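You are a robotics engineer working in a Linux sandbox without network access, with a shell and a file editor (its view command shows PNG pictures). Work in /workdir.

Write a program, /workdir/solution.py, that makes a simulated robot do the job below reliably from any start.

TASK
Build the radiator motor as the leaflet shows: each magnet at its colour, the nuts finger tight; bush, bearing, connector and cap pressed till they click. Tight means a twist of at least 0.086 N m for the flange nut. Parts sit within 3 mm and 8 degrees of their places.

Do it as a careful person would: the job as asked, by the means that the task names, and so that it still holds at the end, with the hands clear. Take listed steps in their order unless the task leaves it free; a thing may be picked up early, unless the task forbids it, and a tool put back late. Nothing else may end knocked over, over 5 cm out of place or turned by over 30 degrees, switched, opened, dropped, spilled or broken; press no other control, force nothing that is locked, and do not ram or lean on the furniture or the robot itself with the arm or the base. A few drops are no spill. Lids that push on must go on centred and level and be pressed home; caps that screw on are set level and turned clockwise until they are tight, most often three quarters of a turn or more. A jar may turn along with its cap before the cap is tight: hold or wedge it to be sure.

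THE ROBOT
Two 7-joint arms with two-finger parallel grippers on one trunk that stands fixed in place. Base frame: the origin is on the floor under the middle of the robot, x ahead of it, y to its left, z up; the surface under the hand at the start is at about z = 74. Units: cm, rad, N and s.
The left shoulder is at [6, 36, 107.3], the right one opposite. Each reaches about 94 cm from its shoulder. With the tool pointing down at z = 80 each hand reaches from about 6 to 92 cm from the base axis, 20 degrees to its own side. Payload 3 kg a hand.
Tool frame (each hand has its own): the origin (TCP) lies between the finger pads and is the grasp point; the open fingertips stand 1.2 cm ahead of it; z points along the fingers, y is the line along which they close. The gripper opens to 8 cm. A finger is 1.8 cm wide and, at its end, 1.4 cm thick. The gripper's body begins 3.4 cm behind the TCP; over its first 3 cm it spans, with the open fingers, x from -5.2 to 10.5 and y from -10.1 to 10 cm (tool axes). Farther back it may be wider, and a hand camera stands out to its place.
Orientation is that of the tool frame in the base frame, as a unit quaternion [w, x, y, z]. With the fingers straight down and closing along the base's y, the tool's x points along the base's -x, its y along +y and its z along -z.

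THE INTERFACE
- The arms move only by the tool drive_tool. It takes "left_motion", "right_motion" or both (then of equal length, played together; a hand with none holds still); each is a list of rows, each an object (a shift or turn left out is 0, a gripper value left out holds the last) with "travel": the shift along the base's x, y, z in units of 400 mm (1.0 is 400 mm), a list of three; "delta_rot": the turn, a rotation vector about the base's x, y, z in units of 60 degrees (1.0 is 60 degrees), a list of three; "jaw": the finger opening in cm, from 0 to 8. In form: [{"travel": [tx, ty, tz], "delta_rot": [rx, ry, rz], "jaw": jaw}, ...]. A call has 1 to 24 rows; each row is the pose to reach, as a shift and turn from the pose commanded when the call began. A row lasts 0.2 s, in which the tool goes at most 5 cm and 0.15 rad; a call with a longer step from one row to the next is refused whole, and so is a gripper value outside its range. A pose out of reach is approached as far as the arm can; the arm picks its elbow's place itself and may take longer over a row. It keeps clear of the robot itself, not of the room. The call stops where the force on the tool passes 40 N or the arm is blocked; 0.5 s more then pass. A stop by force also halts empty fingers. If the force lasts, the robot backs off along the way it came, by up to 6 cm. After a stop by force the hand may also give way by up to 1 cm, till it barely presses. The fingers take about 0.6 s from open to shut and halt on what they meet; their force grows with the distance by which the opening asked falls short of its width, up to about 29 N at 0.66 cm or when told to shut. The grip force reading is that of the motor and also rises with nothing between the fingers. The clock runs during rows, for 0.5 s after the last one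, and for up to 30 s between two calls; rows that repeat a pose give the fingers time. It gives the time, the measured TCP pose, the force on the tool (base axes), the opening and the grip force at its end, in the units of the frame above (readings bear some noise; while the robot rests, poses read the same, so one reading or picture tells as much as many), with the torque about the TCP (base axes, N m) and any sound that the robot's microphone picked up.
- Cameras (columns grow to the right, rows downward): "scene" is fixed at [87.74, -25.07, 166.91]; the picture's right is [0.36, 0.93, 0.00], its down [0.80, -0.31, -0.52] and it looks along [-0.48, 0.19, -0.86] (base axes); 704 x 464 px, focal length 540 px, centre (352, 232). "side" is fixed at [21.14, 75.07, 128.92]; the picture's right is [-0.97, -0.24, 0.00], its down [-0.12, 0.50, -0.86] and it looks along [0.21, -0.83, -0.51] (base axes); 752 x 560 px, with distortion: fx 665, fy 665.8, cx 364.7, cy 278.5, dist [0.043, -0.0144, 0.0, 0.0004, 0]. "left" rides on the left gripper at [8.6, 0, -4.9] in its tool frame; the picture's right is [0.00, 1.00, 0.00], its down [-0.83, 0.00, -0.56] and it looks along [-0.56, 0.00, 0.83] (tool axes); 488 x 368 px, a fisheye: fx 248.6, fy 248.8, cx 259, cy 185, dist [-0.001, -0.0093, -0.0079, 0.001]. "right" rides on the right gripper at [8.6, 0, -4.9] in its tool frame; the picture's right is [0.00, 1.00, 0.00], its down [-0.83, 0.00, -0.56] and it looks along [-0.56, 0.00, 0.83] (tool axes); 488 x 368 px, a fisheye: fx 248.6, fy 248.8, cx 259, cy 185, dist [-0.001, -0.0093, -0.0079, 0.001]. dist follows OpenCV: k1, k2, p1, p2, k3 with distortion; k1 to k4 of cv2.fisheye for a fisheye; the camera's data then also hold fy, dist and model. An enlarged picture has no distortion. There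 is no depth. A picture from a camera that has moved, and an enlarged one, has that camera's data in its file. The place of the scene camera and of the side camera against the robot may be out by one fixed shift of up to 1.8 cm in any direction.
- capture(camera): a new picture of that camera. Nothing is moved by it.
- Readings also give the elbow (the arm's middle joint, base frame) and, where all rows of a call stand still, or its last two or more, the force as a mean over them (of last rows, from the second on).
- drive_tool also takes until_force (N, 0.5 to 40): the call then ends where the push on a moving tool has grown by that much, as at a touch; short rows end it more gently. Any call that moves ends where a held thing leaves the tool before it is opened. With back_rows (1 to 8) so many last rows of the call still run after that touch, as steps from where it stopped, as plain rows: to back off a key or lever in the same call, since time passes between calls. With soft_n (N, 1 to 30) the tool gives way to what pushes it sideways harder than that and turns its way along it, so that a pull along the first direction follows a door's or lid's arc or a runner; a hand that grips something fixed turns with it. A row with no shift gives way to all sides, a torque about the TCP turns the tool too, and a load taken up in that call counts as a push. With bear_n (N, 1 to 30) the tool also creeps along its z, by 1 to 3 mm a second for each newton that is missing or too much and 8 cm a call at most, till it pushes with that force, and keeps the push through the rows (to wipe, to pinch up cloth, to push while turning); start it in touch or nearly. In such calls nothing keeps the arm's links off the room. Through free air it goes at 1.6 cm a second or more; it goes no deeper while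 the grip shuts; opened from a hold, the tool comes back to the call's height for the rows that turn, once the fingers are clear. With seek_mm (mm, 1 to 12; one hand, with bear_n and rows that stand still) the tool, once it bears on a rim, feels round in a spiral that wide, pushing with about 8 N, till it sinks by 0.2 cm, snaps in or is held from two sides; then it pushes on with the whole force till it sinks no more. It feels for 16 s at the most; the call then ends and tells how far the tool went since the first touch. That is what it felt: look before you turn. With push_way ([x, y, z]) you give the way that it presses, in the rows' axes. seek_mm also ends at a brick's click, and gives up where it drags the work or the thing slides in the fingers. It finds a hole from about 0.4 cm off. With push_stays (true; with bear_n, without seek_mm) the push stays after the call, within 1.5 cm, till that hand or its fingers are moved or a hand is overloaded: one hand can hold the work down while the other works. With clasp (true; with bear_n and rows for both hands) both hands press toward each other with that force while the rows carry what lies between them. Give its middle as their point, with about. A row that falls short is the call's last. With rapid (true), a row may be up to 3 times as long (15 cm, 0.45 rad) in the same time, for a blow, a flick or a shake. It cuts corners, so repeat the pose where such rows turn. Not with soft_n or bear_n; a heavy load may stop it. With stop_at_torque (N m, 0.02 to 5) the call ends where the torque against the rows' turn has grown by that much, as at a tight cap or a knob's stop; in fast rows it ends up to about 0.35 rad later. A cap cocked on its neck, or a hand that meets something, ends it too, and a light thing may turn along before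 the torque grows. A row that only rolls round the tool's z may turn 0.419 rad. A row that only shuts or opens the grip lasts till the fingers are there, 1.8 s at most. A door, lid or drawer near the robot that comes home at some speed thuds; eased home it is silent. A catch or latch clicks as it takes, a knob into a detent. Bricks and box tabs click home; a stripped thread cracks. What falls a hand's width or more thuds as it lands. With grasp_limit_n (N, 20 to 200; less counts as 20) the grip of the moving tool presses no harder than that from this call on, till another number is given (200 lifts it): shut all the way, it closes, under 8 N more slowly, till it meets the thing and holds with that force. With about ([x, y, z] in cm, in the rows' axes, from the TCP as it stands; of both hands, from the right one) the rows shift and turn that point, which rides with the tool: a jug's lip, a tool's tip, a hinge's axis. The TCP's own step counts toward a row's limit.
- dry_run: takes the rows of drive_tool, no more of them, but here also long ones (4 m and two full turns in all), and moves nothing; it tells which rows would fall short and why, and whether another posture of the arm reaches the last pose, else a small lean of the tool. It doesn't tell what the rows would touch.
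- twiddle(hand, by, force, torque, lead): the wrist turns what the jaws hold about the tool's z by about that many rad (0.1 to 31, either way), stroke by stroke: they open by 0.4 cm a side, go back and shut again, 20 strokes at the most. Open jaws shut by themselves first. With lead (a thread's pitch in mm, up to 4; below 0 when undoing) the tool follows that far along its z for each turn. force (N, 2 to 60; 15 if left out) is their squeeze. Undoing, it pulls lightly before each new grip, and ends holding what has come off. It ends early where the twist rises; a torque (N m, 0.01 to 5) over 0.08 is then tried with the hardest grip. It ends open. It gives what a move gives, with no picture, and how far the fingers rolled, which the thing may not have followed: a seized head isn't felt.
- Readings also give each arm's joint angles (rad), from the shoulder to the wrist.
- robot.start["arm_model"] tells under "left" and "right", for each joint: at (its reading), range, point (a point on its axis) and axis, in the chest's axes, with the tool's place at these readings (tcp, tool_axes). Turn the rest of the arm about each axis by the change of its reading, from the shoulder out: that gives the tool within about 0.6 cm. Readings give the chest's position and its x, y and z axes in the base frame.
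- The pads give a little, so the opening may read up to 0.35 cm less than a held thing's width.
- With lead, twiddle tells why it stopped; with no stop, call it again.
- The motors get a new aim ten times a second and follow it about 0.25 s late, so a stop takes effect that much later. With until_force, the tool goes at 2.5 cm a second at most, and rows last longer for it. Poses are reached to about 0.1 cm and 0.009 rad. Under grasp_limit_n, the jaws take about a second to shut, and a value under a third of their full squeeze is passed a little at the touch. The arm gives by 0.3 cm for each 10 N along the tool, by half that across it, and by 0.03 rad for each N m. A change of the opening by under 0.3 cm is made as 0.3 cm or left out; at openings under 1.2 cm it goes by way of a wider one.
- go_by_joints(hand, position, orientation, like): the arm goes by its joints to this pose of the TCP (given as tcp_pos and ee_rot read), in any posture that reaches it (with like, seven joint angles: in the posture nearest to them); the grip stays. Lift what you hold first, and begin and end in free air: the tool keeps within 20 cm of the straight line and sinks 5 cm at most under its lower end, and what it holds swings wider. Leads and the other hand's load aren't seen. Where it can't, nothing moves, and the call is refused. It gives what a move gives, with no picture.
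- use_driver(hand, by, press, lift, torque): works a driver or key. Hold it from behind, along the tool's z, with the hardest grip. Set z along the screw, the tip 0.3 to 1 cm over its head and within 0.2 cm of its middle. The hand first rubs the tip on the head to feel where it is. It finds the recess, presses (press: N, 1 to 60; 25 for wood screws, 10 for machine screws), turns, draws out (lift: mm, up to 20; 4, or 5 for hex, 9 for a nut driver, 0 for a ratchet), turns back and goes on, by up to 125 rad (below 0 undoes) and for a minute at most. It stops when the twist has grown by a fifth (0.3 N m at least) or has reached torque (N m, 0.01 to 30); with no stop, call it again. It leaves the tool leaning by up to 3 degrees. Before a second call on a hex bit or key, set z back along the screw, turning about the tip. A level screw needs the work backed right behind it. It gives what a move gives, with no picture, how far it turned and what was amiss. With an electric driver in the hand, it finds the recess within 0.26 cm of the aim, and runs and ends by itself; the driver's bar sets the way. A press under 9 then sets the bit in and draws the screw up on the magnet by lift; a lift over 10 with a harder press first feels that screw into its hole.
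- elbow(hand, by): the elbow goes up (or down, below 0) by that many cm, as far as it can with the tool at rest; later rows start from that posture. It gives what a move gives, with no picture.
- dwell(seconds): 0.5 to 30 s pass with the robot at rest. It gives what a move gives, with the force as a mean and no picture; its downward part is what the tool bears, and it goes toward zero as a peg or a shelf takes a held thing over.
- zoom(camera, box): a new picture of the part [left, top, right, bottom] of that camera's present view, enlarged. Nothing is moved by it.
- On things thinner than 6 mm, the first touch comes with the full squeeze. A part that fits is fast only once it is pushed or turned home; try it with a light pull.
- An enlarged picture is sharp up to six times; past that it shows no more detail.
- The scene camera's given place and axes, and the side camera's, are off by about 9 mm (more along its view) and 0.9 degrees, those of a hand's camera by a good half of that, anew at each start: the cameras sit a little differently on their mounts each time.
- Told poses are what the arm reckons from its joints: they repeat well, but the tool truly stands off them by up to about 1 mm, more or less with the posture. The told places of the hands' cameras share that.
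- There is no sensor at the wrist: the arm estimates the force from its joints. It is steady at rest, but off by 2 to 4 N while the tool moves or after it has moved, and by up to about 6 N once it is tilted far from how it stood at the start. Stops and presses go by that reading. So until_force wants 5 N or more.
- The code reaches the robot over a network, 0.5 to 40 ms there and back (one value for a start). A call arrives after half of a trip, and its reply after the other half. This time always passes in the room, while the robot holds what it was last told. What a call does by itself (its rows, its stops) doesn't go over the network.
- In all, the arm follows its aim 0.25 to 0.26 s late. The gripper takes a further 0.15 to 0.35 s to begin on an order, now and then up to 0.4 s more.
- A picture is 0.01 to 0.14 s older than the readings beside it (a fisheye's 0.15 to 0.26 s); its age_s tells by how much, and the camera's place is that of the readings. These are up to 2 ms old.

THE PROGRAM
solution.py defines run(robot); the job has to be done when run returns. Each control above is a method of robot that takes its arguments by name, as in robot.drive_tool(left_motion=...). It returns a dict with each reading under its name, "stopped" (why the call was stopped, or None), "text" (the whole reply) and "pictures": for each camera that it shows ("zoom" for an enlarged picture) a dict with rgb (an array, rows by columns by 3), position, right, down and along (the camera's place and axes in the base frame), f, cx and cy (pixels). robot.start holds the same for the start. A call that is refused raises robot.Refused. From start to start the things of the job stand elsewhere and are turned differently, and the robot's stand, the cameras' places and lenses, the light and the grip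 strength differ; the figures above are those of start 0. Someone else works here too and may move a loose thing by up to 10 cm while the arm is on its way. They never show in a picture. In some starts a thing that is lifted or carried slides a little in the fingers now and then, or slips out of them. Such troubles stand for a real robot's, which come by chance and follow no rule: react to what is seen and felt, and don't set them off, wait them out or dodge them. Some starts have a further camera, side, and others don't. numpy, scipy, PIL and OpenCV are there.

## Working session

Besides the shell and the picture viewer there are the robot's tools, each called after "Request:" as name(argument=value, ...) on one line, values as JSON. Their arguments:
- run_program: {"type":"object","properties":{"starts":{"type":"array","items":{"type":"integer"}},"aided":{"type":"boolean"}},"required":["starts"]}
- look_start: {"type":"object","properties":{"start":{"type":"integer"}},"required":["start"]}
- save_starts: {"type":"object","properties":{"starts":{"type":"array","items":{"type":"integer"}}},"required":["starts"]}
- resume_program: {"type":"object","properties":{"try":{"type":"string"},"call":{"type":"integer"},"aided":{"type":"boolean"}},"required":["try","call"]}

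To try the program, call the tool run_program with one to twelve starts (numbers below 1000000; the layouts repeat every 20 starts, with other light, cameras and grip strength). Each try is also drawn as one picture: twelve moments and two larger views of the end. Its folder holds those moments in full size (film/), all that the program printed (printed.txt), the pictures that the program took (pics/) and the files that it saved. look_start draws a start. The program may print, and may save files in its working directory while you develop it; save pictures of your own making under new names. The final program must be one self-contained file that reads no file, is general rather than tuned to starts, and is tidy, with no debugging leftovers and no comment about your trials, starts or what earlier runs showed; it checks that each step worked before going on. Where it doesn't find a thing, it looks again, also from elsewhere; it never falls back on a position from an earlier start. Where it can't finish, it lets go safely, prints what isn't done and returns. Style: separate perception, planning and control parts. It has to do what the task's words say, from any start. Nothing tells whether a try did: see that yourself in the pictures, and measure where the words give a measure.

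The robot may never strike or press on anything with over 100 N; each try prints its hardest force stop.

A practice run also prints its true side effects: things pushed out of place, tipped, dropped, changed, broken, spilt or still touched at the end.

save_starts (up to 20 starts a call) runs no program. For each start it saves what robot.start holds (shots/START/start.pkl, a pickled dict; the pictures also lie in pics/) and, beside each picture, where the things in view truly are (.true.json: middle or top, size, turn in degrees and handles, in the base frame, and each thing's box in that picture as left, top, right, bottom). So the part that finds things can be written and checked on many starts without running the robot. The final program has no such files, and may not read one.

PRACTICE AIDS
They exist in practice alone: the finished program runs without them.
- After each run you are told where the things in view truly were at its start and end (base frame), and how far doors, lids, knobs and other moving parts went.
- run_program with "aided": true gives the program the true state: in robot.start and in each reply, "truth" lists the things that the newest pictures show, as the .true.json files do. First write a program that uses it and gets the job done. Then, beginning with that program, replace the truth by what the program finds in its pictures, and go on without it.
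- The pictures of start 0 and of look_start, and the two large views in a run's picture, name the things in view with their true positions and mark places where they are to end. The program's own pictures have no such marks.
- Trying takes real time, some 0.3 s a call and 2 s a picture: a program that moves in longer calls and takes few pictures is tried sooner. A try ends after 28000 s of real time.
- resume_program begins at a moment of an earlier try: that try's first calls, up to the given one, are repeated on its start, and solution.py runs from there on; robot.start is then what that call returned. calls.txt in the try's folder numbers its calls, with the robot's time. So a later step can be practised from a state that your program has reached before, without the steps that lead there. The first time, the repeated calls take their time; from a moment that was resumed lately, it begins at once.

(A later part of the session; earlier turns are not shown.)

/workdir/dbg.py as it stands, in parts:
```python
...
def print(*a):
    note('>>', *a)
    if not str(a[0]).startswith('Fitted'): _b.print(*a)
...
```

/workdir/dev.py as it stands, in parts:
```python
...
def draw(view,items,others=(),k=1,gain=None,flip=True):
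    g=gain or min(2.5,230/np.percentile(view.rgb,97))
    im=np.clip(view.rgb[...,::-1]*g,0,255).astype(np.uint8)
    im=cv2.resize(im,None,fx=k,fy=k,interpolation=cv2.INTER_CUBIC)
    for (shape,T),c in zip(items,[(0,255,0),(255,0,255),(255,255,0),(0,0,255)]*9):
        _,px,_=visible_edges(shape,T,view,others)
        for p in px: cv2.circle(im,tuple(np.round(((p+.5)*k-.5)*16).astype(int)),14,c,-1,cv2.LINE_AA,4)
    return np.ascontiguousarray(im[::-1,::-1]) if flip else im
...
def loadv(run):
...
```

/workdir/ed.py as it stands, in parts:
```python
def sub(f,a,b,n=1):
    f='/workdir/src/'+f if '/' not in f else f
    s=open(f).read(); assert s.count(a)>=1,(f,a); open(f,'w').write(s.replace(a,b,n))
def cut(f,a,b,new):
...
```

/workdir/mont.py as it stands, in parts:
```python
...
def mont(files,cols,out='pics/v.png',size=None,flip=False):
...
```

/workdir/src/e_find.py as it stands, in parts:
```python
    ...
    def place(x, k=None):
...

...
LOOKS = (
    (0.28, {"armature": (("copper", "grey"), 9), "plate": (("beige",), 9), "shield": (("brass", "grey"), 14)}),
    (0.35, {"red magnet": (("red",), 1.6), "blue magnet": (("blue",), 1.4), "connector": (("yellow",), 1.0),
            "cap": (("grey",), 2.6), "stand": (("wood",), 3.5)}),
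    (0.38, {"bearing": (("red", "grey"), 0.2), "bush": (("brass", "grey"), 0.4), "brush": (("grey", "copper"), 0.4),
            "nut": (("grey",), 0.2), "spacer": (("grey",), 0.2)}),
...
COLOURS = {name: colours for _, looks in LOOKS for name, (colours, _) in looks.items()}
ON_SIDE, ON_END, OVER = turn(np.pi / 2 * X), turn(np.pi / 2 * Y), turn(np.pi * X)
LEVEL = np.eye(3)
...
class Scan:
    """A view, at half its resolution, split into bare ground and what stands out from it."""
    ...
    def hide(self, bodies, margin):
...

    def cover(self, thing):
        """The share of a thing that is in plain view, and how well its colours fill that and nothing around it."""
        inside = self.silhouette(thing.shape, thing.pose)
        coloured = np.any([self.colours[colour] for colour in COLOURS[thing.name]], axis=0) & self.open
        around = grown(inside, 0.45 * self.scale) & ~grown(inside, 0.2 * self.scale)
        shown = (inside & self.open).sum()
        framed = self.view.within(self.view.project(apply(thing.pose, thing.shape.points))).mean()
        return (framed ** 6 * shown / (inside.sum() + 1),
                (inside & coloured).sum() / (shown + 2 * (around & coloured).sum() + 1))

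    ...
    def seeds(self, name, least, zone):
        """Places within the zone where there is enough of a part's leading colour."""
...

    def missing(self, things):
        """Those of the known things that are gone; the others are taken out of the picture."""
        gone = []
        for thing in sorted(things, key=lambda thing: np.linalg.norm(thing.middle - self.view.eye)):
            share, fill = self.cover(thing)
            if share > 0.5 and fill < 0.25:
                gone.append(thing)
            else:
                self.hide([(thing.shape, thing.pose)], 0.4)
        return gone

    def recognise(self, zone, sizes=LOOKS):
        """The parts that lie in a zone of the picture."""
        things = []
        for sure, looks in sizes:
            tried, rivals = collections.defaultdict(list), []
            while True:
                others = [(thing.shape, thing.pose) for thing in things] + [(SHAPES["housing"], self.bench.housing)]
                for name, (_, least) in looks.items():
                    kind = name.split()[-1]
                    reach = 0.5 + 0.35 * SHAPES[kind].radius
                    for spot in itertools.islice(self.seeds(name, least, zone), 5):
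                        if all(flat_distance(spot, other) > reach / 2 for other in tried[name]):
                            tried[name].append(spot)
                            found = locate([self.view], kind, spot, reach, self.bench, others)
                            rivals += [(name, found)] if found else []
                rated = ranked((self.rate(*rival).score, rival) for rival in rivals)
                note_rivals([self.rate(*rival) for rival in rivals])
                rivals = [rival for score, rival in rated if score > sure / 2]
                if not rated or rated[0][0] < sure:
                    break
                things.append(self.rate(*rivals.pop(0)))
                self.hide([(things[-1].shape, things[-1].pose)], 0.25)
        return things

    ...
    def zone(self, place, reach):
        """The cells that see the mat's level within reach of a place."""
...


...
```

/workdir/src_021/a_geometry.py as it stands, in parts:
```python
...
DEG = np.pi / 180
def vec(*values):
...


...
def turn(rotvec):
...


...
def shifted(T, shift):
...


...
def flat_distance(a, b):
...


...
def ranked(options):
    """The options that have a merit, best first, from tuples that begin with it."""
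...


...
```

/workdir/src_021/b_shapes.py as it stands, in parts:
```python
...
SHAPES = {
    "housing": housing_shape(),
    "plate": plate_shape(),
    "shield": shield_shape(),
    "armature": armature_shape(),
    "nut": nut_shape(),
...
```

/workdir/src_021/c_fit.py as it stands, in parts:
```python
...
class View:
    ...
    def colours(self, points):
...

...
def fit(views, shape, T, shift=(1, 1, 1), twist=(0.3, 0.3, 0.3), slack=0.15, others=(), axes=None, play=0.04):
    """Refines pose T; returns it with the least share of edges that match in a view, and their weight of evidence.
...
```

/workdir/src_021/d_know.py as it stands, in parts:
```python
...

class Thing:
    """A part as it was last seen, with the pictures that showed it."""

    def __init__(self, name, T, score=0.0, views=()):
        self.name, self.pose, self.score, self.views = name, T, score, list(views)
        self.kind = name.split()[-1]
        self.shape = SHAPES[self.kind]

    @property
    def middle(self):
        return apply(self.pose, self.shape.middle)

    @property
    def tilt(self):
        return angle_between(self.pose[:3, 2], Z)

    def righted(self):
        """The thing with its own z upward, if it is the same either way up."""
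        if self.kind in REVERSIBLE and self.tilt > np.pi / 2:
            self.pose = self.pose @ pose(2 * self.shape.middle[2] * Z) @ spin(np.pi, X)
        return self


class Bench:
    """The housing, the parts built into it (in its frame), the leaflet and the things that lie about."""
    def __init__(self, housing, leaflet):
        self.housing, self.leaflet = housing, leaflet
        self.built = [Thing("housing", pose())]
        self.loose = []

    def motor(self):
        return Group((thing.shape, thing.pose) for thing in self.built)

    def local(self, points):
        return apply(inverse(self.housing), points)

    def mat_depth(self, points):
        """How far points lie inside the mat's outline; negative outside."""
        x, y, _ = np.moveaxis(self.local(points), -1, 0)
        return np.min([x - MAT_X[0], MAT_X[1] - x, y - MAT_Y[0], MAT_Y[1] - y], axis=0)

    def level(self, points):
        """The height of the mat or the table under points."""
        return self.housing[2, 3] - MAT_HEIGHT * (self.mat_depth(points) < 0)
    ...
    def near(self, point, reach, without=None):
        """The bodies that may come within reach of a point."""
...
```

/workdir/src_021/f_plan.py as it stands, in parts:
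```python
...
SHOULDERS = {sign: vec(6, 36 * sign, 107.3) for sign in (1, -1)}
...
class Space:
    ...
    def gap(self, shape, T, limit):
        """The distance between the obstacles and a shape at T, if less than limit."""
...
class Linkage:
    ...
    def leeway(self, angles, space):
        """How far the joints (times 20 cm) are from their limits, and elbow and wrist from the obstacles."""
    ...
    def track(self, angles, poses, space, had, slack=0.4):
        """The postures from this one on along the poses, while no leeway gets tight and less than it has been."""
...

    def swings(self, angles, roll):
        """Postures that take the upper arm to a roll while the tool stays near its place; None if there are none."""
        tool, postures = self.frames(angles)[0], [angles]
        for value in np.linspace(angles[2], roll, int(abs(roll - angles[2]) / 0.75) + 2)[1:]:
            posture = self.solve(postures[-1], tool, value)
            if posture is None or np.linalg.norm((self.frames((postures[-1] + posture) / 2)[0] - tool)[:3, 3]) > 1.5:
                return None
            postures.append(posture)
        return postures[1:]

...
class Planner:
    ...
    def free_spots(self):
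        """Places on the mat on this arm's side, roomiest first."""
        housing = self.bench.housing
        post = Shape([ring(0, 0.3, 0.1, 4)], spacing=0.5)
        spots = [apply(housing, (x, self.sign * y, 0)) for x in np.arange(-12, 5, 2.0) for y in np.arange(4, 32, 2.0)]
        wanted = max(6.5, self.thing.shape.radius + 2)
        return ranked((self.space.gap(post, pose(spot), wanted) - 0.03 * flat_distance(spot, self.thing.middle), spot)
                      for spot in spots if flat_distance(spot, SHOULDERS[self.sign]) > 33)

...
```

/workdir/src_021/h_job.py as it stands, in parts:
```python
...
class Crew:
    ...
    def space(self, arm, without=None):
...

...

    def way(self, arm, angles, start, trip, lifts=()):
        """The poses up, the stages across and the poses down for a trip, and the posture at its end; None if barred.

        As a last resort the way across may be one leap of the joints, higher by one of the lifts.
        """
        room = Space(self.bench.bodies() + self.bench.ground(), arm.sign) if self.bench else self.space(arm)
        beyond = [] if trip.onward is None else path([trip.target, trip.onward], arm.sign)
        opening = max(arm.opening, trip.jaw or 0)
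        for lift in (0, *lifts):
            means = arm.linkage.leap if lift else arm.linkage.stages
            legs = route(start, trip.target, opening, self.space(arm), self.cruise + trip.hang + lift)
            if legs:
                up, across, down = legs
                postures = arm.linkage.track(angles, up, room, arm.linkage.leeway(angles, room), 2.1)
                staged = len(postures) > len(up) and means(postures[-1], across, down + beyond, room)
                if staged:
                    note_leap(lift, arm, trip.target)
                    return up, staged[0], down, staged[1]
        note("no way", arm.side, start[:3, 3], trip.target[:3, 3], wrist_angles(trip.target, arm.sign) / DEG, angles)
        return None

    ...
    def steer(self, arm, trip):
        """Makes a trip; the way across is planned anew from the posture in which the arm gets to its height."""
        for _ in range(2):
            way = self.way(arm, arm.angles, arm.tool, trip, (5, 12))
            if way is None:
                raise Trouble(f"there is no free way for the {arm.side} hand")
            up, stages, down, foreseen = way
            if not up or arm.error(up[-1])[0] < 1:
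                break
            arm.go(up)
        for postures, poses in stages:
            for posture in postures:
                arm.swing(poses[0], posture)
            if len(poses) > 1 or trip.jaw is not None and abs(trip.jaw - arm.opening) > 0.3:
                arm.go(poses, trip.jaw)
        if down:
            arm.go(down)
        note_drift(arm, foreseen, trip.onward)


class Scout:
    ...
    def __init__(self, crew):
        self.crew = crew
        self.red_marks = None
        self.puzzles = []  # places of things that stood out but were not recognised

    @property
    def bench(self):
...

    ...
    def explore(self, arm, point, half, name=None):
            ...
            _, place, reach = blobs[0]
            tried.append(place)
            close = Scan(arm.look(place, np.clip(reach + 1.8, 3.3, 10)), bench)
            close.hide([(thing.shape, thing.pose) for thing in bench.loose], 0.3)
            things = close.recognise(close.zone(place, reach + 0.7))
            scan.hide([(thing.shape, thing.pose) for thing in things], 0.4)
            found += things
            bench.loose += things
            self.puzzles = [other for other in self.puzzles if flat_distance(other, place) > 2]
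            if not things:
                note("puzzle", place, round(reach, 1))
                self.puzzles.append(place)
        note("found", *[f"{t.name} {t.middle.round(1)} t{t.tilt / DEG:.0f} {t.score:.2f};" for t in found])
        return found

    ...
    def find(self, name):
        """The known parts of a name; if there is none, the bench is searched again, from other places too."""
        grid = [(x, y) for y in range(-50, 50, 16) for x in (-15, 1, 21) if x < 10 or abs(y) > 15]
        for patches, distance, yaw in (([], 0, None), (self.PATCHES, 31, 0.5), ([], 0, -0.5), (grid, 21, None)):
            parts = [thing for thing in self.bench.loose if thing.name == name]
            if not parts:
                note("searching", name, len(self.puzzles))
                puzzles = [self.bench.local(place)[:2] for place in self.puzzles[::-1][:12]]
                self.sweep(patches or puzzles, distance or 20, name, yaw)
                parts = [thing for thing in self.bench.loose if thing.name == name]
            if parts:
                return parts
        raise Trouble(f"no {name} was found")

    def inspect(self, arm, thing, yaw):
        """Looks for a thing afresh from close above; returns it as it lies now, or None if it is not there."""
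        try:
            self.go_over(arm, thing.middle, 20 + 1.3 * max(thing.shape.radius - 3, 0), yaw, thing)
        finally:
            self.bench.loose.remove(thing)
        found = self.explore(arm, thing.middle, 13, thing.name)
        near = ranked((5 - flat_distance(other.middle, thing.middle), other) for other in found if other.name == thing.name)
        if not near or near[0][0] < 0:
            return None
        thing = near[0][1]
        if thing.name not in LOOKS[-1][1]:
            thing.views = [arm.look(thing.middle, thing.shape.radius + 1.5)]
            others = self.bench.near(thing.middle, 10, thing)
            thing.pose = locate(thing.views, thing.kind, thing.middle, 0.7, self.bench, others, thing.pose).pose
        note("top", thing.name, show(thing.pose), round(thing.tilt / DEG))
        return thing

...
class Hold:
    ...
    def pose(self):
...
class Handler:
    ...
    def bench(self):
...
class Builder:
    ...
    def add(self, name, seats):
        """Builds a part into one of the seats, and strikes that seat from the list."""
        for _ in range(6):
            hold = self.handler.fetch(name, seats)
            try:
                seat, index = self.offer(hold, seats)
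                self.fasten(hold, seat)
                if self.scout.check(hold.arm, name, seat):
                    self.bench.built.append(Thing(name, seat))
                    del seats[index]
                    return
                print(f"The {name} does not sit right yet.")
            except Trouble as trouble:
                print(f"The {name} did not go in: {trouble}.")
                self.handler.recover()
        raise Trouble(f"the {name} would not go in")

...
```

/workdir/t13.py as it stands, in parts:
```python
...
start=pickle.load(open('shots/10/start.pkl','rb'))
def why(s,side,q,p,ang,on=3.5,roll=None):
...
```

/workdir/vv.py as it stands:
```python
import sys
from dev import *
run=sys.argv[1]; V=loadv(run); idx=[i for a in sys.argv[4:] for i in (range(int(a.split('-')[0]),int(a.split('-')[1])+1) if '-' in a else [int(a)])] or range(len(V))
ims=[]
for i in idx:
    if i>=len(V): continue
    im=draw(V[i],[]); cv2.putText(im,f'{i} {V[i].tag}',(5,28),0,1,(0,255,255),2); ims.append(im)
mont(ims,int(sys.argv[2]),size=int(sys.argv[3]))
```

```bash
cd /workdir && sed -n 49,66p runs/021_start76/notes.txt | cut -c1-330; sed -n 5,24p runs/021_start76/notes.txt | cut -c1-500; python3 - <<'E'
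from t13 import *
print(start['arm_model']['left']['range'])
why(26,'left',[1.82,0.65,-0.88,2.6,-0.7,-0.17,1.81],[34.52,0.66,79.14],[-150,56,0])
E
ls cache
```

```text
[154 v49] >> Fitted: bush.
[159 v50] found red magnet [30.9  5.4 75.3] t92 0.87;
[160 v51] top red magnet [ 31.28   6.79  75.7   49.11 -85.33  62.73] 92
[162 v51] stand up -7.91 2.88 [-17.47  39.98   2.34] [35.2   3.96 78.3 ] [-90.  -0.   0.]
[165 v52] two red magnet [ 31.29   6.77  75.66  49.25 -84.97  62.45] [-0.04 -0.    0.02 -0.03  0.17 -0.4 ] 0.91
[168 v52] at grasp [ 0.01  0.02 -0.06] [ 2.7 -0.9 -0.4] [-17.64  40.39   2.15]
[170 v52] shut 2.86 31.2 [ 2.8 -1.1 -0.3]
[174 v52] put down [ 0.04 -0.04  0.04] [1.8 1.6 1. ]
[180 v53] found red magnet [35.2  1.6 75.6] t89 0.88;
[181 v54] top red magnet [ 36.6    1.55  76.04   0.45 -89.32  -0.86] 89
[181 v54] no way left [36.9  -0.85 89.03] [32.5   1.57 79.74] [ -0.25 -28.     0.  ] [ 1.03  0.34 -0.12  2.08 -0.08  1.21 -0.19]
[183 v54] stand up -0.09 5.47 [ -0.25 -24.     0.  ] [34.52  0.66 77.64] [-150.   56.    0.]
[185 v54] swung left [10.2, 26.69, 138.31] [ 1.91  0.1  -1.03  2.68 -0.78  0.23  1.54] [ 0.03  0.01 -0.03  0.    0.02 -0.01 -0.01] [0.1 0. ]
[188 v55] two red magnet [ 36.65   1.53  76.05  -0.26 -89.84  -0.13] [ 0.02 -0.01 -0.05  0.   -0.52  0.92] 0.92
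[191 v55] at grasp [ 0.01  0.03 -0.  ] [-0.9  0.9  1.2] [  0.17 -24.52  -1.01]
[193 v55] shut 5.37 31.1 [-1.1  0.9  1.5]
[193 v55] no way left [34.33  1.62 76.61] [34.52  0.66 79.14] [-150.   56.    0.] [ 1.82  0.65 -0.88  2.6  -0.7  -0.17  1.81]
[193 v55] >> The red magnet has to be taken again: there is no free way for the left hand.
[34 v9] felt True -0.0437095403404868 [-3.5 -3.3  6.8]
[36 v9] recalibrated right [47.24 -6.89 75.01  0.04 -0.01  0.25] 0.74 [ 0.41  0.16 -0.09 -0.16  0.16 -0.07]
[36 v9] bench [47.24 -6.89 75.01  0.    0.    0.23] [63.29 -4.17 74.56  0.    0.    5.12] [0.23 0.08 0.18] [1.5707963267948966, 4.71238898038469]
[52 v22] found connector [ 33.9 -29.   75.7] t90 0.81; stand [ 51.  -22.9  75.5] t0 0.59; nut [ 34.2 -22.9  75.5] t0 0.76; nut [ 40.7 -28.9  75.5] t0 0.72; bearing [ 27.8 -22.9  74.5] t0 0.61; spacer [ 28.1 -28.4  74.4] t0 0.61; brush [ 43.4 -25.3  75.4] t90 0.54; nut [ 40.8 -35.2  75.5] t0 0.71; brush [ 46.7 -31.2  75.6] t0 0.61; bush [ 35.7 -38.7  75.5] t0 0.62; nut [ 46.9 -39.   75.5] t0 0.66; brush [ 31.7 -44.7  74.7] t179 0.76; cap [ 38.9 -46.9  74.6] t0 0.62; armature [ 56.  -25.3  78.5] t
[56 v24] puzzle [ 52.38 -10.35  75.01] 2.4
[58 v26] puzzle [ 49.16 -12.62  75.01] 0.8
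[58 v26] found brush [ 53.9 -40.2  75.6] t0 0.71;
[62 v28] puzzle [ 54.94 -64.41  75.01] 1.7
[62 v28] found
[65 v29] found
[67 v29] swung right [8.6, -38.69, 139.7] [-0.11 -0.15 -0.3   2.4  -0.14  1.38 -0.13] [-0.05  0.    0.05 -0.    0.01  0.   -0.01] [0.07 0.  ]
[69 v30] found plate [49.4  8.6 75.8] t0 0.49; blue magnet [35.6 17.6 76.4] t0 0.85; red magnet [30.9  5.3 75.6] t90 0.74; blue magnet [27.7 10.1 75.6] t0 0.57;
[72 v31] gone plate [49.42  8.62 75.84]
[73 v32] puzzle [53.48  6.51 75.01] 4.0
[74 v33] puzzle [54.73 13.2  75.01] 1.1
[75 v34] puzzle [47.79  8.94 75.01] 6.5
[76 v35] puzzle [54.28 22.05 75.01] 3.1
[76 v35] found
[81 v37] puzzle [52.44 11.95 75.01] 3.7
[81 v37] found shield [55.2 26.6 75.8] t0 0.78;
[[-2.86234, 2.86234], [-1.72788, 1.72788], [-2.86234, 2.86234], [0.10472, 3.03687], [-2.86234, 2.86234], [-0.57596, 3.12414], [-3.64774, 2.07694]]
legs [5, 24, 4]
   [34.1  1.5 77.9] [ 1.84  0.59 -0.9   2.62 -0.71 -0.13  1.79] [9.  9.  9.  8.6 9.  8.2 4.2 3.9 9.  1. ] 33.1
   [34.1  1.5 80. ] [ 1.87  0.51 -0.95  2.64 -0.73 -0.07  1.77] [9.  9.  9.  8.2 9.  9.  4.7 3.  9.  1. ] 32.4
   [34.1  1.5 83.5] [ 1.96  0.36 -1.06  2.66 -0.77  0.05  1.74] [9.  9.  9.  7.7 9.  9.  5.4 0.8 9.  1. ] 31.5
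   [34.1  1.5 85.8] [ 2.06  0.26 -1.16  2.67 -0.82  0.14  1.73] [ 9.   9.   9.   7.5  9.   9.   5.5 -1.3  9.   1. ] 31.1
   [34.1  1.5 87. ] [ 2.12  0.19 -1.24  2.67 -0.86  0.19  1.75] [ 9.   9.   9.   7.5  9.   9.   5.2 -2.7  9.   1. ] 31.0
   [34.1  1.5 87. ] [ 2.12  0.19 -1.24  2.67 -0.86  0.19  1.75] [ 9.   9.   9.   7.5  9.   9.   5.2 -2.7  9.   1. ] 31.0
   [34.1  1.5 87. ] [ 1.98  0.15 -1.13  2.68 -0.78  0.16  1.52] [ 9.   9.   9.   7.3  9.   9.   9.  -0.5  9.   1. ] 30.9
   [34.1  1.4 87. ] [ 1.82  0.11 -0.96  2.7  -0.58  0.14  1.21] [9.  9.  9.  6.9 9.  9.  9.  2.7 9.  1. ] 31.2
   [34.2  1.4 87. ] [ 1.67  0.09 -0.79  2.71 -0.32  0.16  0.85] [9.  9.  9.  6.8 9.  9.  9.  6.2 9.  1. ] 31.7
   [34.2  1.3 87. ] [ 1.57  0.08 -0.67  2.69 -0.08  0.22  0.53] [9.  9.  9.  7.2 9.  9.  9.  8.7 9.  1. ] 32.5
   [34.2  1.3 87. ] [ 1.51  0.08 -0.6   2.66  0.06  0.29  0.29] [9.  9.  9.  7.8 9.  9.  9.  9.  9.  1. ] 33.5
   [34.2  1.3 87. ] [ 1.48  0.09 -0.57  2.62  0.12  0.38  0.12] [9.  9.  9.  8.6 9.  9.  9.  9.  9.  1. ] 34.6
   [34.2  1.2 87. ] [ 1.46  0.11 -0.55  2.58  0.14  0.48 -0.01] [9. 9. 9. 9. 9. 9. 9. 9. 9. 1.] 35.9
   [34.2  1.2 87. ] [ 1.45  0.12 -0.54  2.53  0.14  0.57 -0.13] [9. 9. 9. 9. 9. 9. 9. 9. 9. 1.] 37.3
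   [34.3  1.2 87. ] [ 1.44  0.15 -0.54  2.49  0.12  0.65 -0.22] [9. 9. 9. 9. 9. 9. 9. 9. 9. 1.] 38.6
   [34.3  1.1 87. ] [ 1.44  0.17 -0.53  2.44  0.08  0.73 -0.29] [9. 9. 9. 9. 9. 9. 9. 9. 9. 1.] 39.9
   [34.3  1.1 87. ] [ 1.44  0.2  -0.52  2.4   0.04  0.8  -0.36] [9. 9. 9. 9. 9. 9. 9. 9. 9. 1.] 41.1
   [34.3  1.1 87. ] [ 1.45  0.22 -0.51  2.37 -0.02  0.86 -0.42] [9. 9. 9. 9. 9. 9. 9. 9. 9. 1.] 42.2
   [34.3  1.  87. ] [ 1.46  0.25 -0.51  2.33 -0.08  0.91 -0.48] [9. 9. 9. 9. 9. 9. 9. 9. 9. 1.] 43.1
   [34.4  1.  87. ] [ 1.47  0.27 -0.5   2.31 -0.14  0.96 -0.53] [9. 9. 9. 9. 9. 9. 9. 9. 9. 1.] 43.7
   [34.4  0.9 87. ] [ 1.49  0.28 -0.5   2.29 -0.21  0.99 -0.57] [9. 9. 9. 9. 9. 9. 9. 9. 9. 1.] 44.1
   [34.4  0.9 87. ] [ 1.51  0.3  -0.49  2.28 -0.29  1.01 -0.6 ] [9. 9. 9. 9. 9. 9. 9. 9. 9. 1.] 44.2
   [34.4  0.9 87. ] [ 1.54  0.31 -0.49  2.28 -0.38  1.02 -0.63] [9. 9. 9. 9. 9. 9. 9. 9. 9. 1.] 44.1
   [34.4  0.8 87. ] [ 1.56  0.31 -0.49  2.29 -0.47  1.03 -0.65] [9. 9. 9. 9. 9. 9. 9. 9. 9. 1.] 43.7
   [34.4  0.8 87. ] [ 1.59  0.32 -0.5   2.31 -0.57  1.02 -0.65] [9. 9. 9. 9. 9. 9. 9. 9. 9. 1.] 43.0
   [34.5  0.8 87. ] [ 1.62  0.32 -0.5   2.33 -0.68  1.02 -0.65] [9. 9. 9. 9. 9. 9. 9. 9. 9. 1.] 42.1
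   [34.5  0.7 87. ] [ 1.66  0.32 -0.51  2.36 -0.79  1.01 -0.64] [9. 9. 9. 9. 9. 9. 9. 9. 9. 1.] 40.9
   [34.5  0.7 87. ] [ 1.69  0.31 -0.52  2.39 -0.91  0.99 -0.61] [9. 9. 9. 9. 9. 9. 9. 9. 9. 1.] 39.5
   [34.5  0.7 87. ] [ 1.72  0.31 -0.53  2.42 -1.05  0.98 -0.57] [9. 9. 9. 9. 9. 9. 9. 9. 9. 1.] 38.1
   [34.5  0.7 85.4] [ 1.71  0.36 -0.53  2.41 -1.05  0.95 -0.55] [9. 9. 9. 9. 9. 9. 9. 9. 9. 1.] 38.4
   [34.5  0.7 83.1] [ 1.7   0.43 -0.52  2.39 -1.05  0.91 -0.52] [9. 9. 9. 9. 9. 9. 9. 9. 9. 1.] 38.9
   [34.5  0.7 80.5] [ 1.69  0.51 -0.5   2.37 -1.05  0.87 -0.48] [9. 9. 9. 9. 9. 9. 9. 9. 9. 1.] 39.6
   [34.5  0.7 79.1] [ 1.68  0.55 -0.5   2.35 -1.05  0.85 -0.46] [9. 9. 9. 9. 9. 9. 9. 9. 9. 1.] 40.1
   [35.5  1.2 78.4] [ 1.67  0.57 -0.51  2.35 -1.07  0.82 -0.45] [9. 9. 9. 9. 9. 9. 9. 9. 9. 1.] 40.2
   [36.2  1.6 77.9] [ 1.66  0.59 -0.51  2.35 -1.08  0.8  -0.44] [9. 9. 9. 9. 9. 9. 9. 9. 9. 1.] 40.2
   [37.   2.1 77.2] [ 1.64  0.61 -0.52  2.34 -1.1   0.77 -0.43] [9. 9. 9. 9. 9. 9. 9. 9. 9. 1.] 40.3
cal016_20.pkl
cal016_21.pkl
cal016_22.pkl
cal016_23.pkl
cal016_24.pkl
cal016_25.pkl
cal016_26.pkl
cal016_27.pkl
cal016_28.pkl
cal016_29.pkl
loose20.pkl
loose21.pkl
loose22.pkl
loose23.pkl
loose24.pkl
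loose25.pkl
loose26.pkl
loose27.pkl
loose28.pkl
loose29.pkl
moves.pkl
st20.pkl
st24.pkl
```

```bash
cd /workdir && python3 vv.py 021_start76 3 480 50 51 52 53 54 55
```

```text
(no output)
```

View /workdir/pics/v.png

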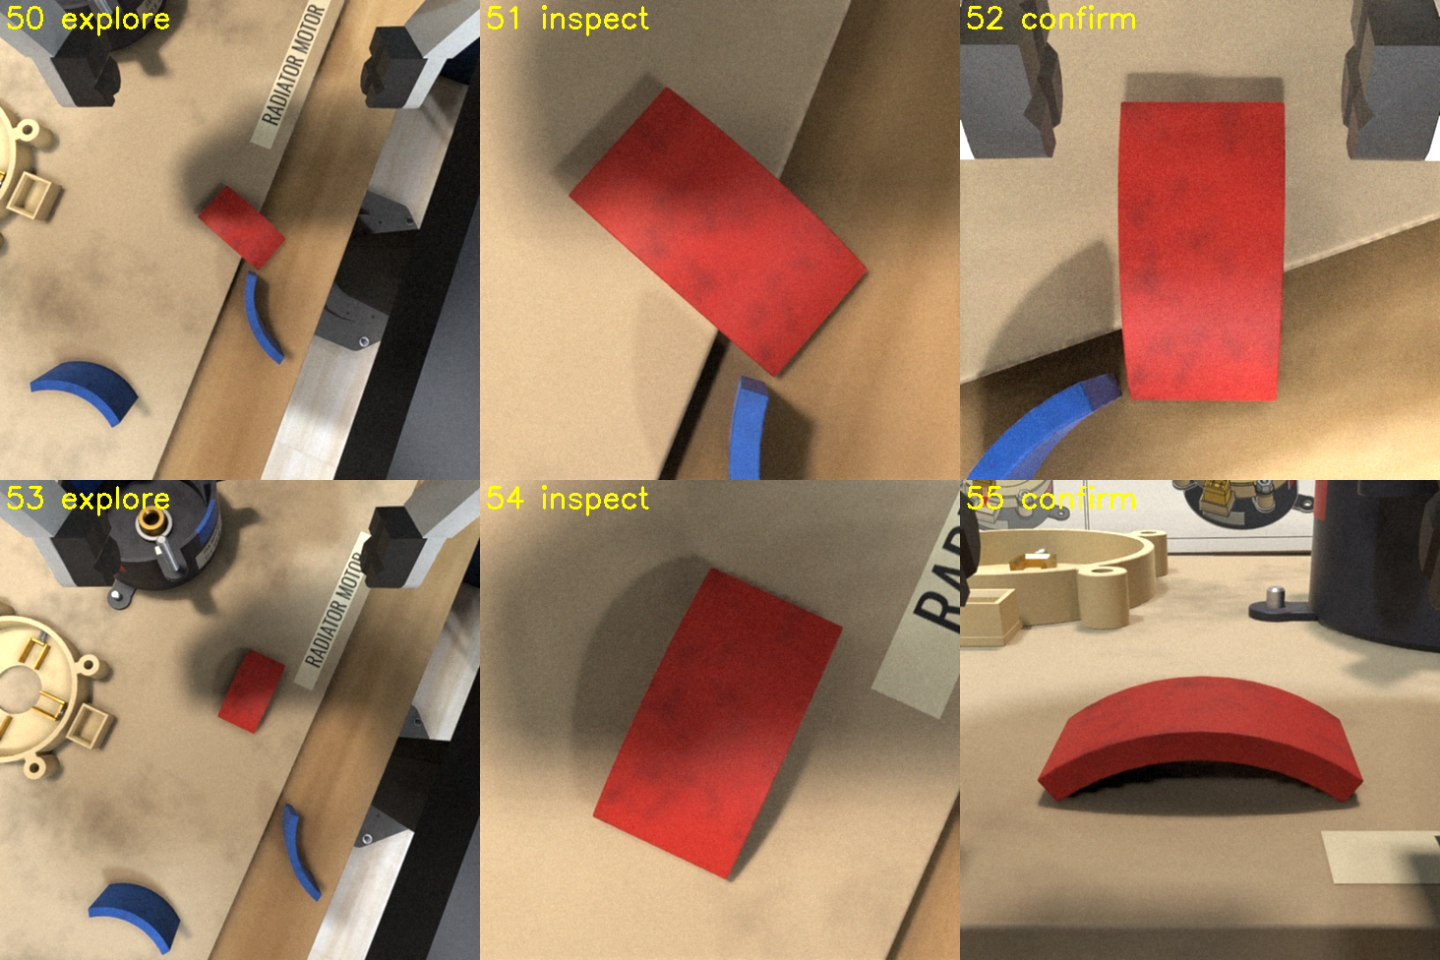

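```bash
cd /workdir && python3 - <<'E'
from ed import *
sub('f_plan.py','''    def swings(self, angles, roll):''','''    def rise(self, angles, poses, space, urgent):
        """The posture at the top of the leg up, or None. That leg leaves no choice, so the limits are eased."""
        slack = np.r_[[2.1] * 7, 14 if urgent else 5, 2.1, 2.1]
        postures = self.track(angles, poses, space, self.leeway(angles, space), slack)
        return postures[-1] if len(postures) > len(poses) else None

    def swings(self, angles, roll):''')
sub('h_job.py','''    def way(self, arm, angles, start, trip, lifts=()):''','''    def way(self, arm, angles, start, trip, urgent=False):''')
sub('h_job.py','''        As a last resort the way across may be one leap of the joints, higher by one of the lifts.''','''        If it is urgent, the way across may in the last resort be one leap of the joints, made higher up.''')
sub('h_job.py','''        for lift in (0, *lifts):''','''        for lift in (0, 5, 12) if urgent else (0,):''')
sub('h_job.py','''                postures = arm.linkage.track(angles, up, room, arm.linkage.leeway(angles, room), 2.1)
                staged = len(postures) > len(up) and means(postures[-1], across, down + beyond, room)
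''','''                risen = arm.linkage.rise(angles, up, room, urgent or angles is arm.angles)
                staged = risen is not None and means(risen, across, down + beyond, room)
''')
sub('h_job.py','urgent or angles is arm.angles','urgent or np.array_equal(angles, arm.angles)')
sub('h_job.py','self.way(arm, arm.angles, arm.tool, trip, (5, 12))','self.way(arm, arm.angles, arm.tool, trip, urgent=True)')
E
sed -n 20,28p runs/021_start76/notes.txt | cut -c1-300; grep -n "plate" runs/021_start76/notes.txt | cut -c1-200 | head
cat > t21.py <<'E'
from dev import *
V=loadv('021_start76')
H=pose((47.24,-6.89,75.01),turn(.23*DEG*Z)); b=Bench(H,pose((63.29,-4.17,74.56),turn(5.12*DEG*Z)))
ims=[]
sc=Scan(V[30],b); pl=[t for t in sc.recognise(sc.zone(vec(49.4,8.6,75),5),LOOKS[:1])][0]
for i in (30,31,32,34,37,53):
    v=V[i]; sc=Scan(v,b)
    print(i,sc.cover(pl))
    m=np.dstack([sc.colours['beige'],sc.open,sc.odd]).astype(np.uint8)*255
    ims+= [cv2.resize(m,(480,480))[::-1,::-1].copy(), draw(v,[(pl.shape,pl.pose)])]
mont(ims,4,size=400)
E
python3 t21.py
```

```text
[75 v34] puzzle [47.79  8.94 75.01] 6.5
[76 v35] puzzle [54.28 22.05 75.01] 3.1
[76 v35] found
[81 v37] puzzle [52.44 11.95 75.01] 3.7
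[81 v37] found shield [55.2 26.6 75.8] t0 0.78;
[85 v39] puzzle [24.17 36.37 75.01] 11.4
[86 v40] puzzle [46.49 10.55 75.01] 4.2
[86 v40] found red magnet [34.5 33.8 75.6] t0 0.67;
[91 v42] found bush [ 35.7 -38.7  75.5] t0 0.80;
16:[69 v30] found plate [49.4  8.6 75.8] t0 0.49; blue magnet [35.6 17.6 76.4] t0 0.85; red magnet [30.9  5.3 75.6] t90 0.74; blue magnet [27.7 10.1 75.6] t0 0.57;
17:[72 v31] gone plate [49.42  8.62 75.84]
516:[196 v55] >> Stopped, as no red magnet was found. Not fitted: 2 x red magnet, 2 x blue magnet, 1 x armature, 1 x plate, 4 x brush, 1 x spacer, 1 x bearing, 1 x shield, 4 x nut, 1 x cap, 1 x connec
30 (np.float64(0.8313919813976253), np.float64(0.6893808370805949))
31 (np.float64(0.9997122302158273), np.float64(0.15846994535519127))
32 (np.float64(0.024325741237808826), np.float64(0.15357626983494138))
34 (np.float64(0.9999352415490221), np.float64(0.21214868540344514))
37 (np.float64(0.1119845195808176), np.float64(0.6935917332223022))
53 (np.float64(0.061266794028544576), np.float64(0.5305433682078974))
```

View /workdir/pics/v.png

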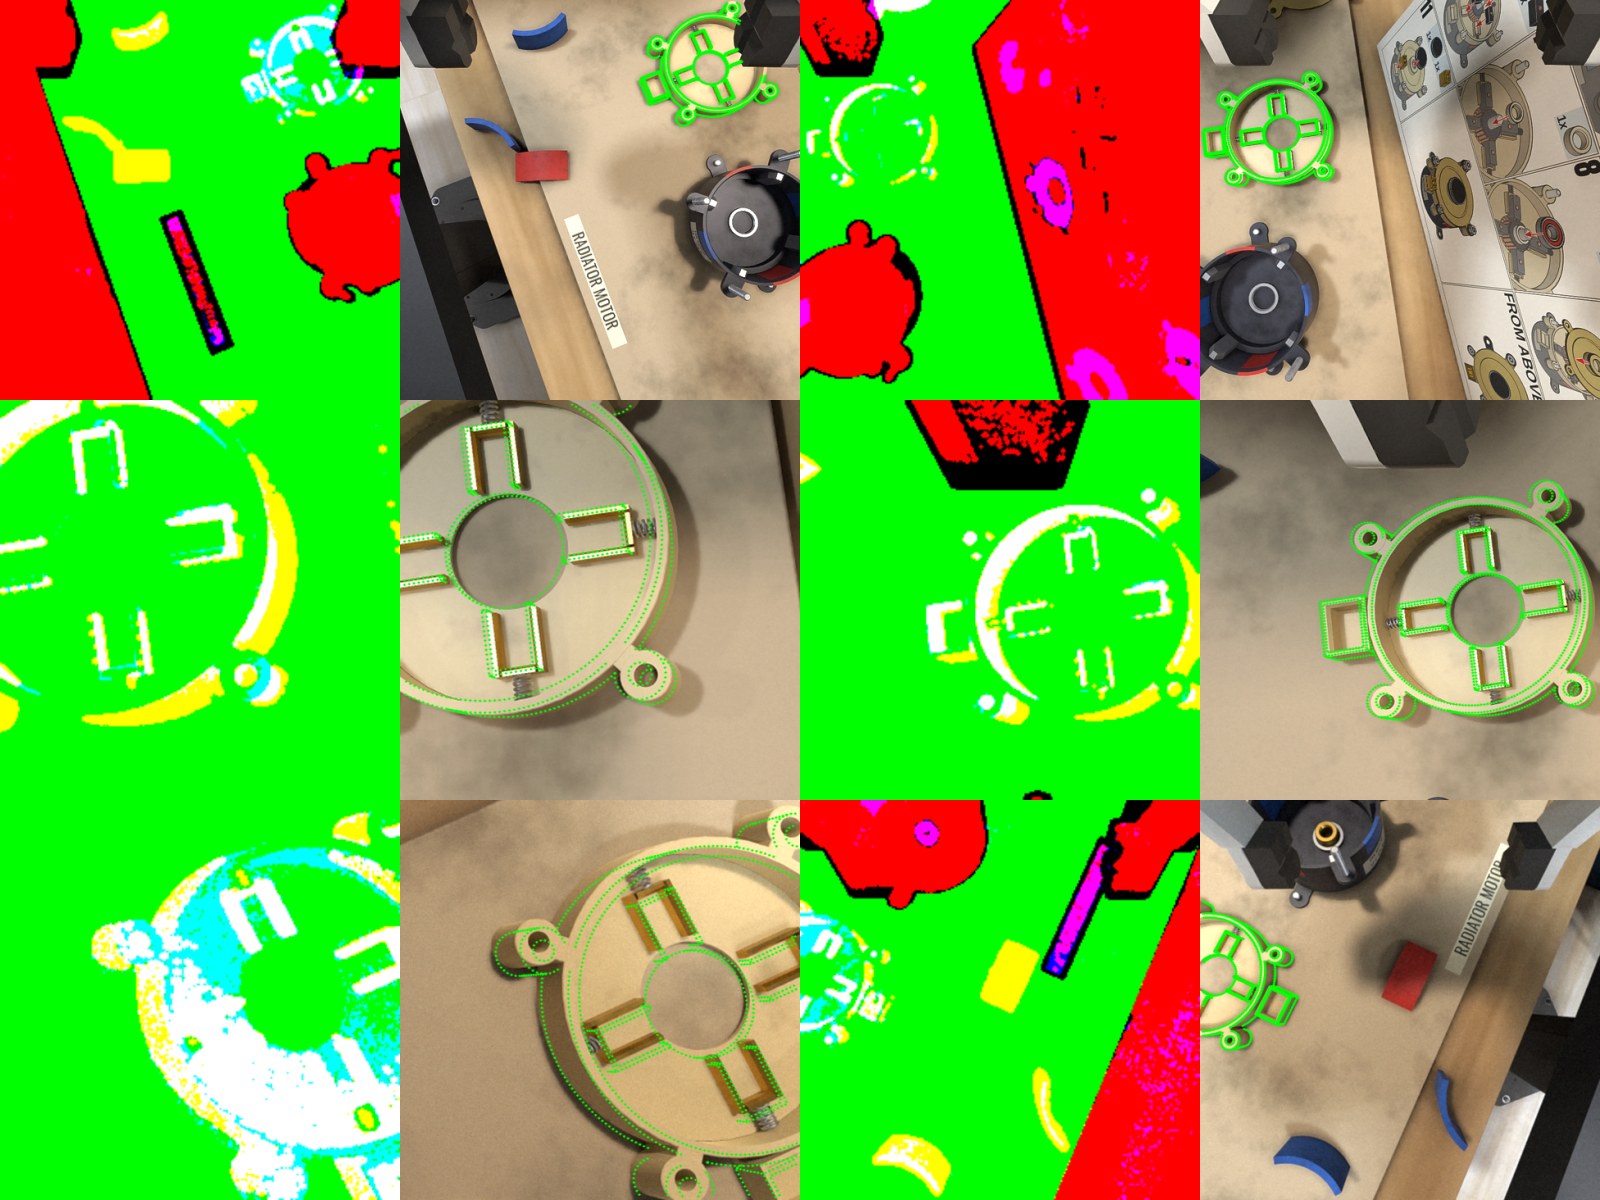

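```bash
cd /workdir && cat >> dev.py <<'E'
import re as _re
def bench_of(run):
    for l in open(glob.glob(f'/workdir/runs/{run}*/notes.txt')[0]):
        if '] bench ' in l:
            a,b=[np.array(x.split(),float) for x in _re.findall(r'\[([^\]]*)\]',l)[1:3]]
            return Bench(pose(a[:3],turn(a[3:]*DEG)),pose(b[:3],turn(b[3:]*DEG)))
E
cat > t22.py <<'E'
from dev import *
for run in sys.argv[1:]:
    V=loadv(run)[:60]; b=bench_of(run); best={}
    wide=[(i,v) for i,v in enumerate(V) if v.tag=='explore' and v.size[0]/v.f>0.8][:10]
    for i,v in wide:
        sc=Scan(v,b)
        for t in sc.recognise(sc.zone(v.point,22),LOOKS[:1]):
            if t.name not in best or t.score>best[t.name].score: best[t.name]=t
            if flat_distance(t.middle,best[t.name].middle)>1.5: print('   DIFFERENT',run,i,t.name,t.middle.round(1),round(t.score,2),best[t.name].middle.round(1))
    out=[]
    for t in best.values():
        for i,v in wide:
            sh,fl=Scan(v,b).cover(t)
            if sh>0.5:
                o=[(SHAPES['housing'],b.housing)]
                m=fit([v],t.shape,t.pose,(0.3,0.3,0.1),(0.02,0.02,0.05),0.3,o).match
                w=[fit([v],t.shape,shifted(t.pose,d),(0.3,0.3,0.1),(0.02,0.02,0.05),0.3,o).match for d in (2*X,-3*Y)]
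                out.append(f'{t.name[:3]}{i} f{fl:.2f} m{m:.2f} w{max(w):.2f}')
    print(run,len(best),' | '.join(out))
E
export OMP_NUM_THREADS=1; (python3 t22.py 021_start76 021_start98 021_start84 021_start85 021_start95 > /tmp/a 2>&1 & python3 t22.py 021_start87 020_start71 020_start73 020_start74 020_start77 020_start78 > /tmp/b 2>&1; wait); cat /tmp/a /tmp/b
```

```text
021_start76 3 arm23 f0.84 m0.72 w0.23 | pla30 f0.69 m0.71 w0.12 | pla31 f0.16 m0.72 w0.14 | shi36 f0.96 m0.81 w0.13
021_start98 3 arm20 f0.80 m0.59 w0.19 | arm22 f0.79 m0.58 w0.19 | pla31 f0.75 m0.67 w0.12 | shi33 f0.98 m0.80 w0.08
021_start84 3 arm25 f0.80 m0.64 w0.19 | shi30 f0.98 m0.82 w0.10
021_start85 3 arm27 f0.86 m0.66 w0.25 | pla29 f0.65 m0.71 w0.12 | shi31 f0.99 m0.86 w0.07
021_start95 3 arm10 f0.82 m0.60 w0.21 | arm21 f0.85 m0.58 w0.21 | arm31 f0.81 m0.66 w0.15 | pla27 f0.39 m0.69 w0.13 | shi28 f0.95 m0.78 w0.08 | shi30 f0.98 m0.85 w0.07 | shi37 f0.98 m0.80 w0.11
021_start87 3 arm10 f0.80 m0.60 w0.19 | arm20 f0.88 m0.58 w0.21 | arm32 f0.88 m0.55 w0.19 | pla27 f0.48 m0.71 w0.14 | shi29 f0.99 m0.81 w0.09
020_start71 3 arm24 f0.82 m0.66 w0.25 | pla34 f0.83 m0.66 w0.12 | shi36 f0.99 m0.69 w0.09
020_start73 3 arm21 f0.84 m0.66 w0.19 | pla31 f0.75 m0.70 w0.13 | shi33 f0.99 m0.77 w0.09
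020_start74 3 arm10 f0.82 m0.52 w0.15 | pla28 f0.45 m0.70 w0.13 | shi30 f0.99 m0.80 w0.07
020_start77 3 arm21 f0.82 m0.62 w0.24 | pla28 f0.62 m0.68 w0.09 | shi29 f0.97 m0.80 w0.09
020_start78 3 arm20 f0.78 m0.56 w0.18 | arm22 f0.76 m0.55 w0.18 | pla27 f0.94 m0.68 w0.10 | shi29 f0.99 m0.75 w0.08
```

```bash
cd /workdir && python3 - <<'E'
from ed import *
sub('e_find.py','''{"armature": (("copper", "grey"), 9), "plate": (("beige",), 9),''','''{"armature": (("copper", "grey"), 9), "plate": (("beige",), 4),''')
sub('e_find.py','''ON_SIDE, ON_END, OVER =''','''LARGE, SMALL = LOOKS[0][1], LOOKS[-1][1]
FULL = {"plate": 0.3, "nut": 0.8}  # the share of such a part that keeps its colour in glare and reflections
ON_SIDE, ON_END, OVER =''')
sub('e_find.py','''        return (framed ** 6 * shown / (inside.sum() + 1),
                (inside & coloured).sum() / (shown + 2 * (around & coloured).sum() + 1))''','''        fill = (inside & coloured).sum() / (shown + 2 * (around & coloured).sum() + 1)
        return framed ** 6 * shown / (inside.sum() + 1), min(fill / FULL.get(thing.name, 1), 1)''')
cut('e_find.py','    def missing(self, things):','    def recognise(','''    def refutes(self, thing):
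        """Whether the view shows that a thing is no longer in its place."""
        share, fill = self.cover(thing)
        if share > 0.5 and thing.name in LARGE:
            others = self.bench.near(thing.middle, 10, thing)
            return fit([self.view], thing.shape, thing.pose, (0.3, 0.3, 0.1), (0.02, 0.02, 0.05), 0.3, others).match < 0.33
        return share > 0.5 and fill < 0.25

    def missing(self, things):
        """Those of the known things that are gone; the others are taken out of the picture."""
        gone = []
        for thing in sorted(things, key=lambda thing: np.linalg.norm(thing.middle - self.view.eye)):
            if self.refutes(thing):
                gone.append(thing)
            else:
                self.hide([(thing.shape, thing.pose)], 0.4)
        return gone

''')
sub('e_find.py','''                    for spot in itertools.islice(self.seeds(name, least, zone), 5):''','''                    for spot in itertools.islice(self.seeds(name, least, zone), 0 if self.bench.complete(name) else 5):''')
sub('h_job.py','if thing.name not in LOOKS[-1][1]:','if thing.name not in SMALL:')
sub('d_know.py','''class Thing:''','''COUNTS = {"red magnet": 2, "blue magnet": 2, "brush": 4, "nut": 4}  # of the others there is one each


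class Thing:''')
sub('d_know.py','''        self.loose = []

''','''        self.loose = []
        self.puzzles = []  # places of things that stood out but were not recognised

    def complete(self, name):
        """Whether all parts of that name are built in."""
        return sum(thing.name == name for thing in self.built) >= COUNTS.get(name, 1)

    def build_in(self, name, seat):
        """Notes a part as built in; if it was the last, whatever else went by its name is something else."""
        self.built.append(Thing(name, seat))
        if self.complete(name):
            self.puzzles += [thing.middle for thing in self.loose if thing.name == name]
            self.loose = [thing for thing in self.loose if thing.name != name]

''')
sub('h_job.py','''        self.puzzles = []  # places of things that stood out but were not recognised
''','')
sub('h_job.py','self.puzzles = [other for other in self.puzzles if','bench.puzzles = [other for other in bench.puzzles if')
sub('h_job.py','self.puzzles.append(place)','bench.puzzles.append(place)')
sub('h_job.py','len(self.puzzles)','len(self.bench.puzzles)')
sub('h_job.py','for place in self.puzzles[::-1]','for place in self.bench.puzzles[::-1]')
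sub('h_job.py','self.bench.built.append(Thing(name, seat))','self.bench.build_in(name, seat)')
sub('f_plan.py','''        return ranked((self.space.gap(post, pose(spot), wanted) - 0.03 * flat_distance(spot, self.thing.middle), spot)
                      for spot in spots if flat_distance(spot, SHOULDERS[self.sign]) > 33)''','''
        def room(spot):
            return min([self.space.gap(post, pose(spot), wanted)] + [flat_distance(spot, p) + 1 for p in self.bench.puzzles])

        return ranked((room(spot) - 0.03 * flat_distance(spot, self.thing.middle), spot)
                      for spot in spots if flat_distance(spot, SHOULDERS[self.sign]) > 33)''')
E
grep -n "puzzles" src/*.py; sh t3.sh; python3 t20.py | grep -v "^  "
```

```text
src/d_know.py:40:        self.puzzles = []  # places of things that stood out but were not recognised
src/d_know.py:50:            self.puzzles += [thing.middle for thing in self.loose if thing.name == name]
src/f_plan.py:512:            return min([self.space.gap(post, pose(spot), wanted)] + [flat_distance(spot, p) + 1 for p in self.bench.puzzles])
src/h_job.py:214:            bench.puzzles = [other for other in bench.puzzles if flat_distance(other, place) > 2]
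src/h_job.py:217:                bench.puzzles.append(place)
src/h_job.py:240:                note("searching", name, len(self.bench.puzzles))
src/h_job.py:241:                puzzles = [self.bench.local(place)[:2] for place in self.bench.puzzles[::-1][:12]]
src/h_job.py:242:                self.sweep(patches or puzzles, distance or 20, name, yaw)
20 30 NEW cap 0.48 riv 0 - tilt 0  [ 43.  -47.6  74.4] cover [0.32 0.94] 2.5
20 38 NEW stand 0.43 riv 0 - tilt 0  [ 56.1 -17.9  75.4] cover [1.   0.64] 1.6
20 40 NEW connector 0.41 riv 0 - tilt 89  [ 33.  -13.2  74.6] cover [0.24 0.98] 2.6
23 29 BAD nut 0.63 riv 0.62 spacer tilt 179  [ 59.3 -36.4  74.6] cover [1.   0.83] 1.6
23 29 MISS nylon spacer [59.3, -36.3, 74.3] [('nut', 0.63), ('spacer', 0.62), ('brush', 0.12)]
25 30 BAD nut 0.55 riv 0.22 brush tilt 94  [ 39.8 -40.5  74.7] cover [1.   0.89] 1.8
26 30 BAD nut 0.59 riv 0.55 spacer tilt 178  [ 61.3 -51.2  74.7] cover [1.   0.79] 2.4
26 32 BAD nut 0.59 riv 0.55 spacer tilt 178  [ 61.2 -51.1  74.7] cover [1.   0.84] 1.6
26 32 MISS nylon spacer [61.3, -51.1, 74.3] [('nut', 0.59), ('bush', 0.56), ('spacer', 0.55)]
28 33 NEW stand 0.49 riv 0 - tilt 0  [ 51.1 -12.8  75.5] cover [1.   0.85] 2.7
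stand 4 0.5125 min 0.43 maxriv 
spacer 4 0.6 min 0.59 maxriv 0.57
cap 3 0.51 min 0.48 maxriv 
nut 42 0.72119 min 0.57 maxriv 0.35
red_magnet 18 0.831111 min 0.7 maxriv 
connector 7 0.632857 min 0.41 maxriv 
plate 9 0.696667 min 0.53 maxriv 
bush 11 0.62 min 0.53 maxriv 0.18
armature 9 0.554444 min 0.49 maxriv 
shield 9 0.732222 min 0.66 maxriv 0.21
blue_magnet 22 0.773636 min 0.5 maxriv 
bearing 9 0.631111 min 0.6 maxriv 0.26
brush 43 0.653023 min 0.48 maxriv 0.53
7.02211
16 [ 28.932 -20.47   74.978] [('nut', 0.65, 94)]
25 [ 28.924 -20.598  74.978] [('nut', np.float64(0.41), 94)]
109 [ 28.9   -20.476  74.978] [('nut', np.float64(0.6), 94)]
154 [ 28.918 -20.476  74.978] [('nut', 0.78, 94)]
```

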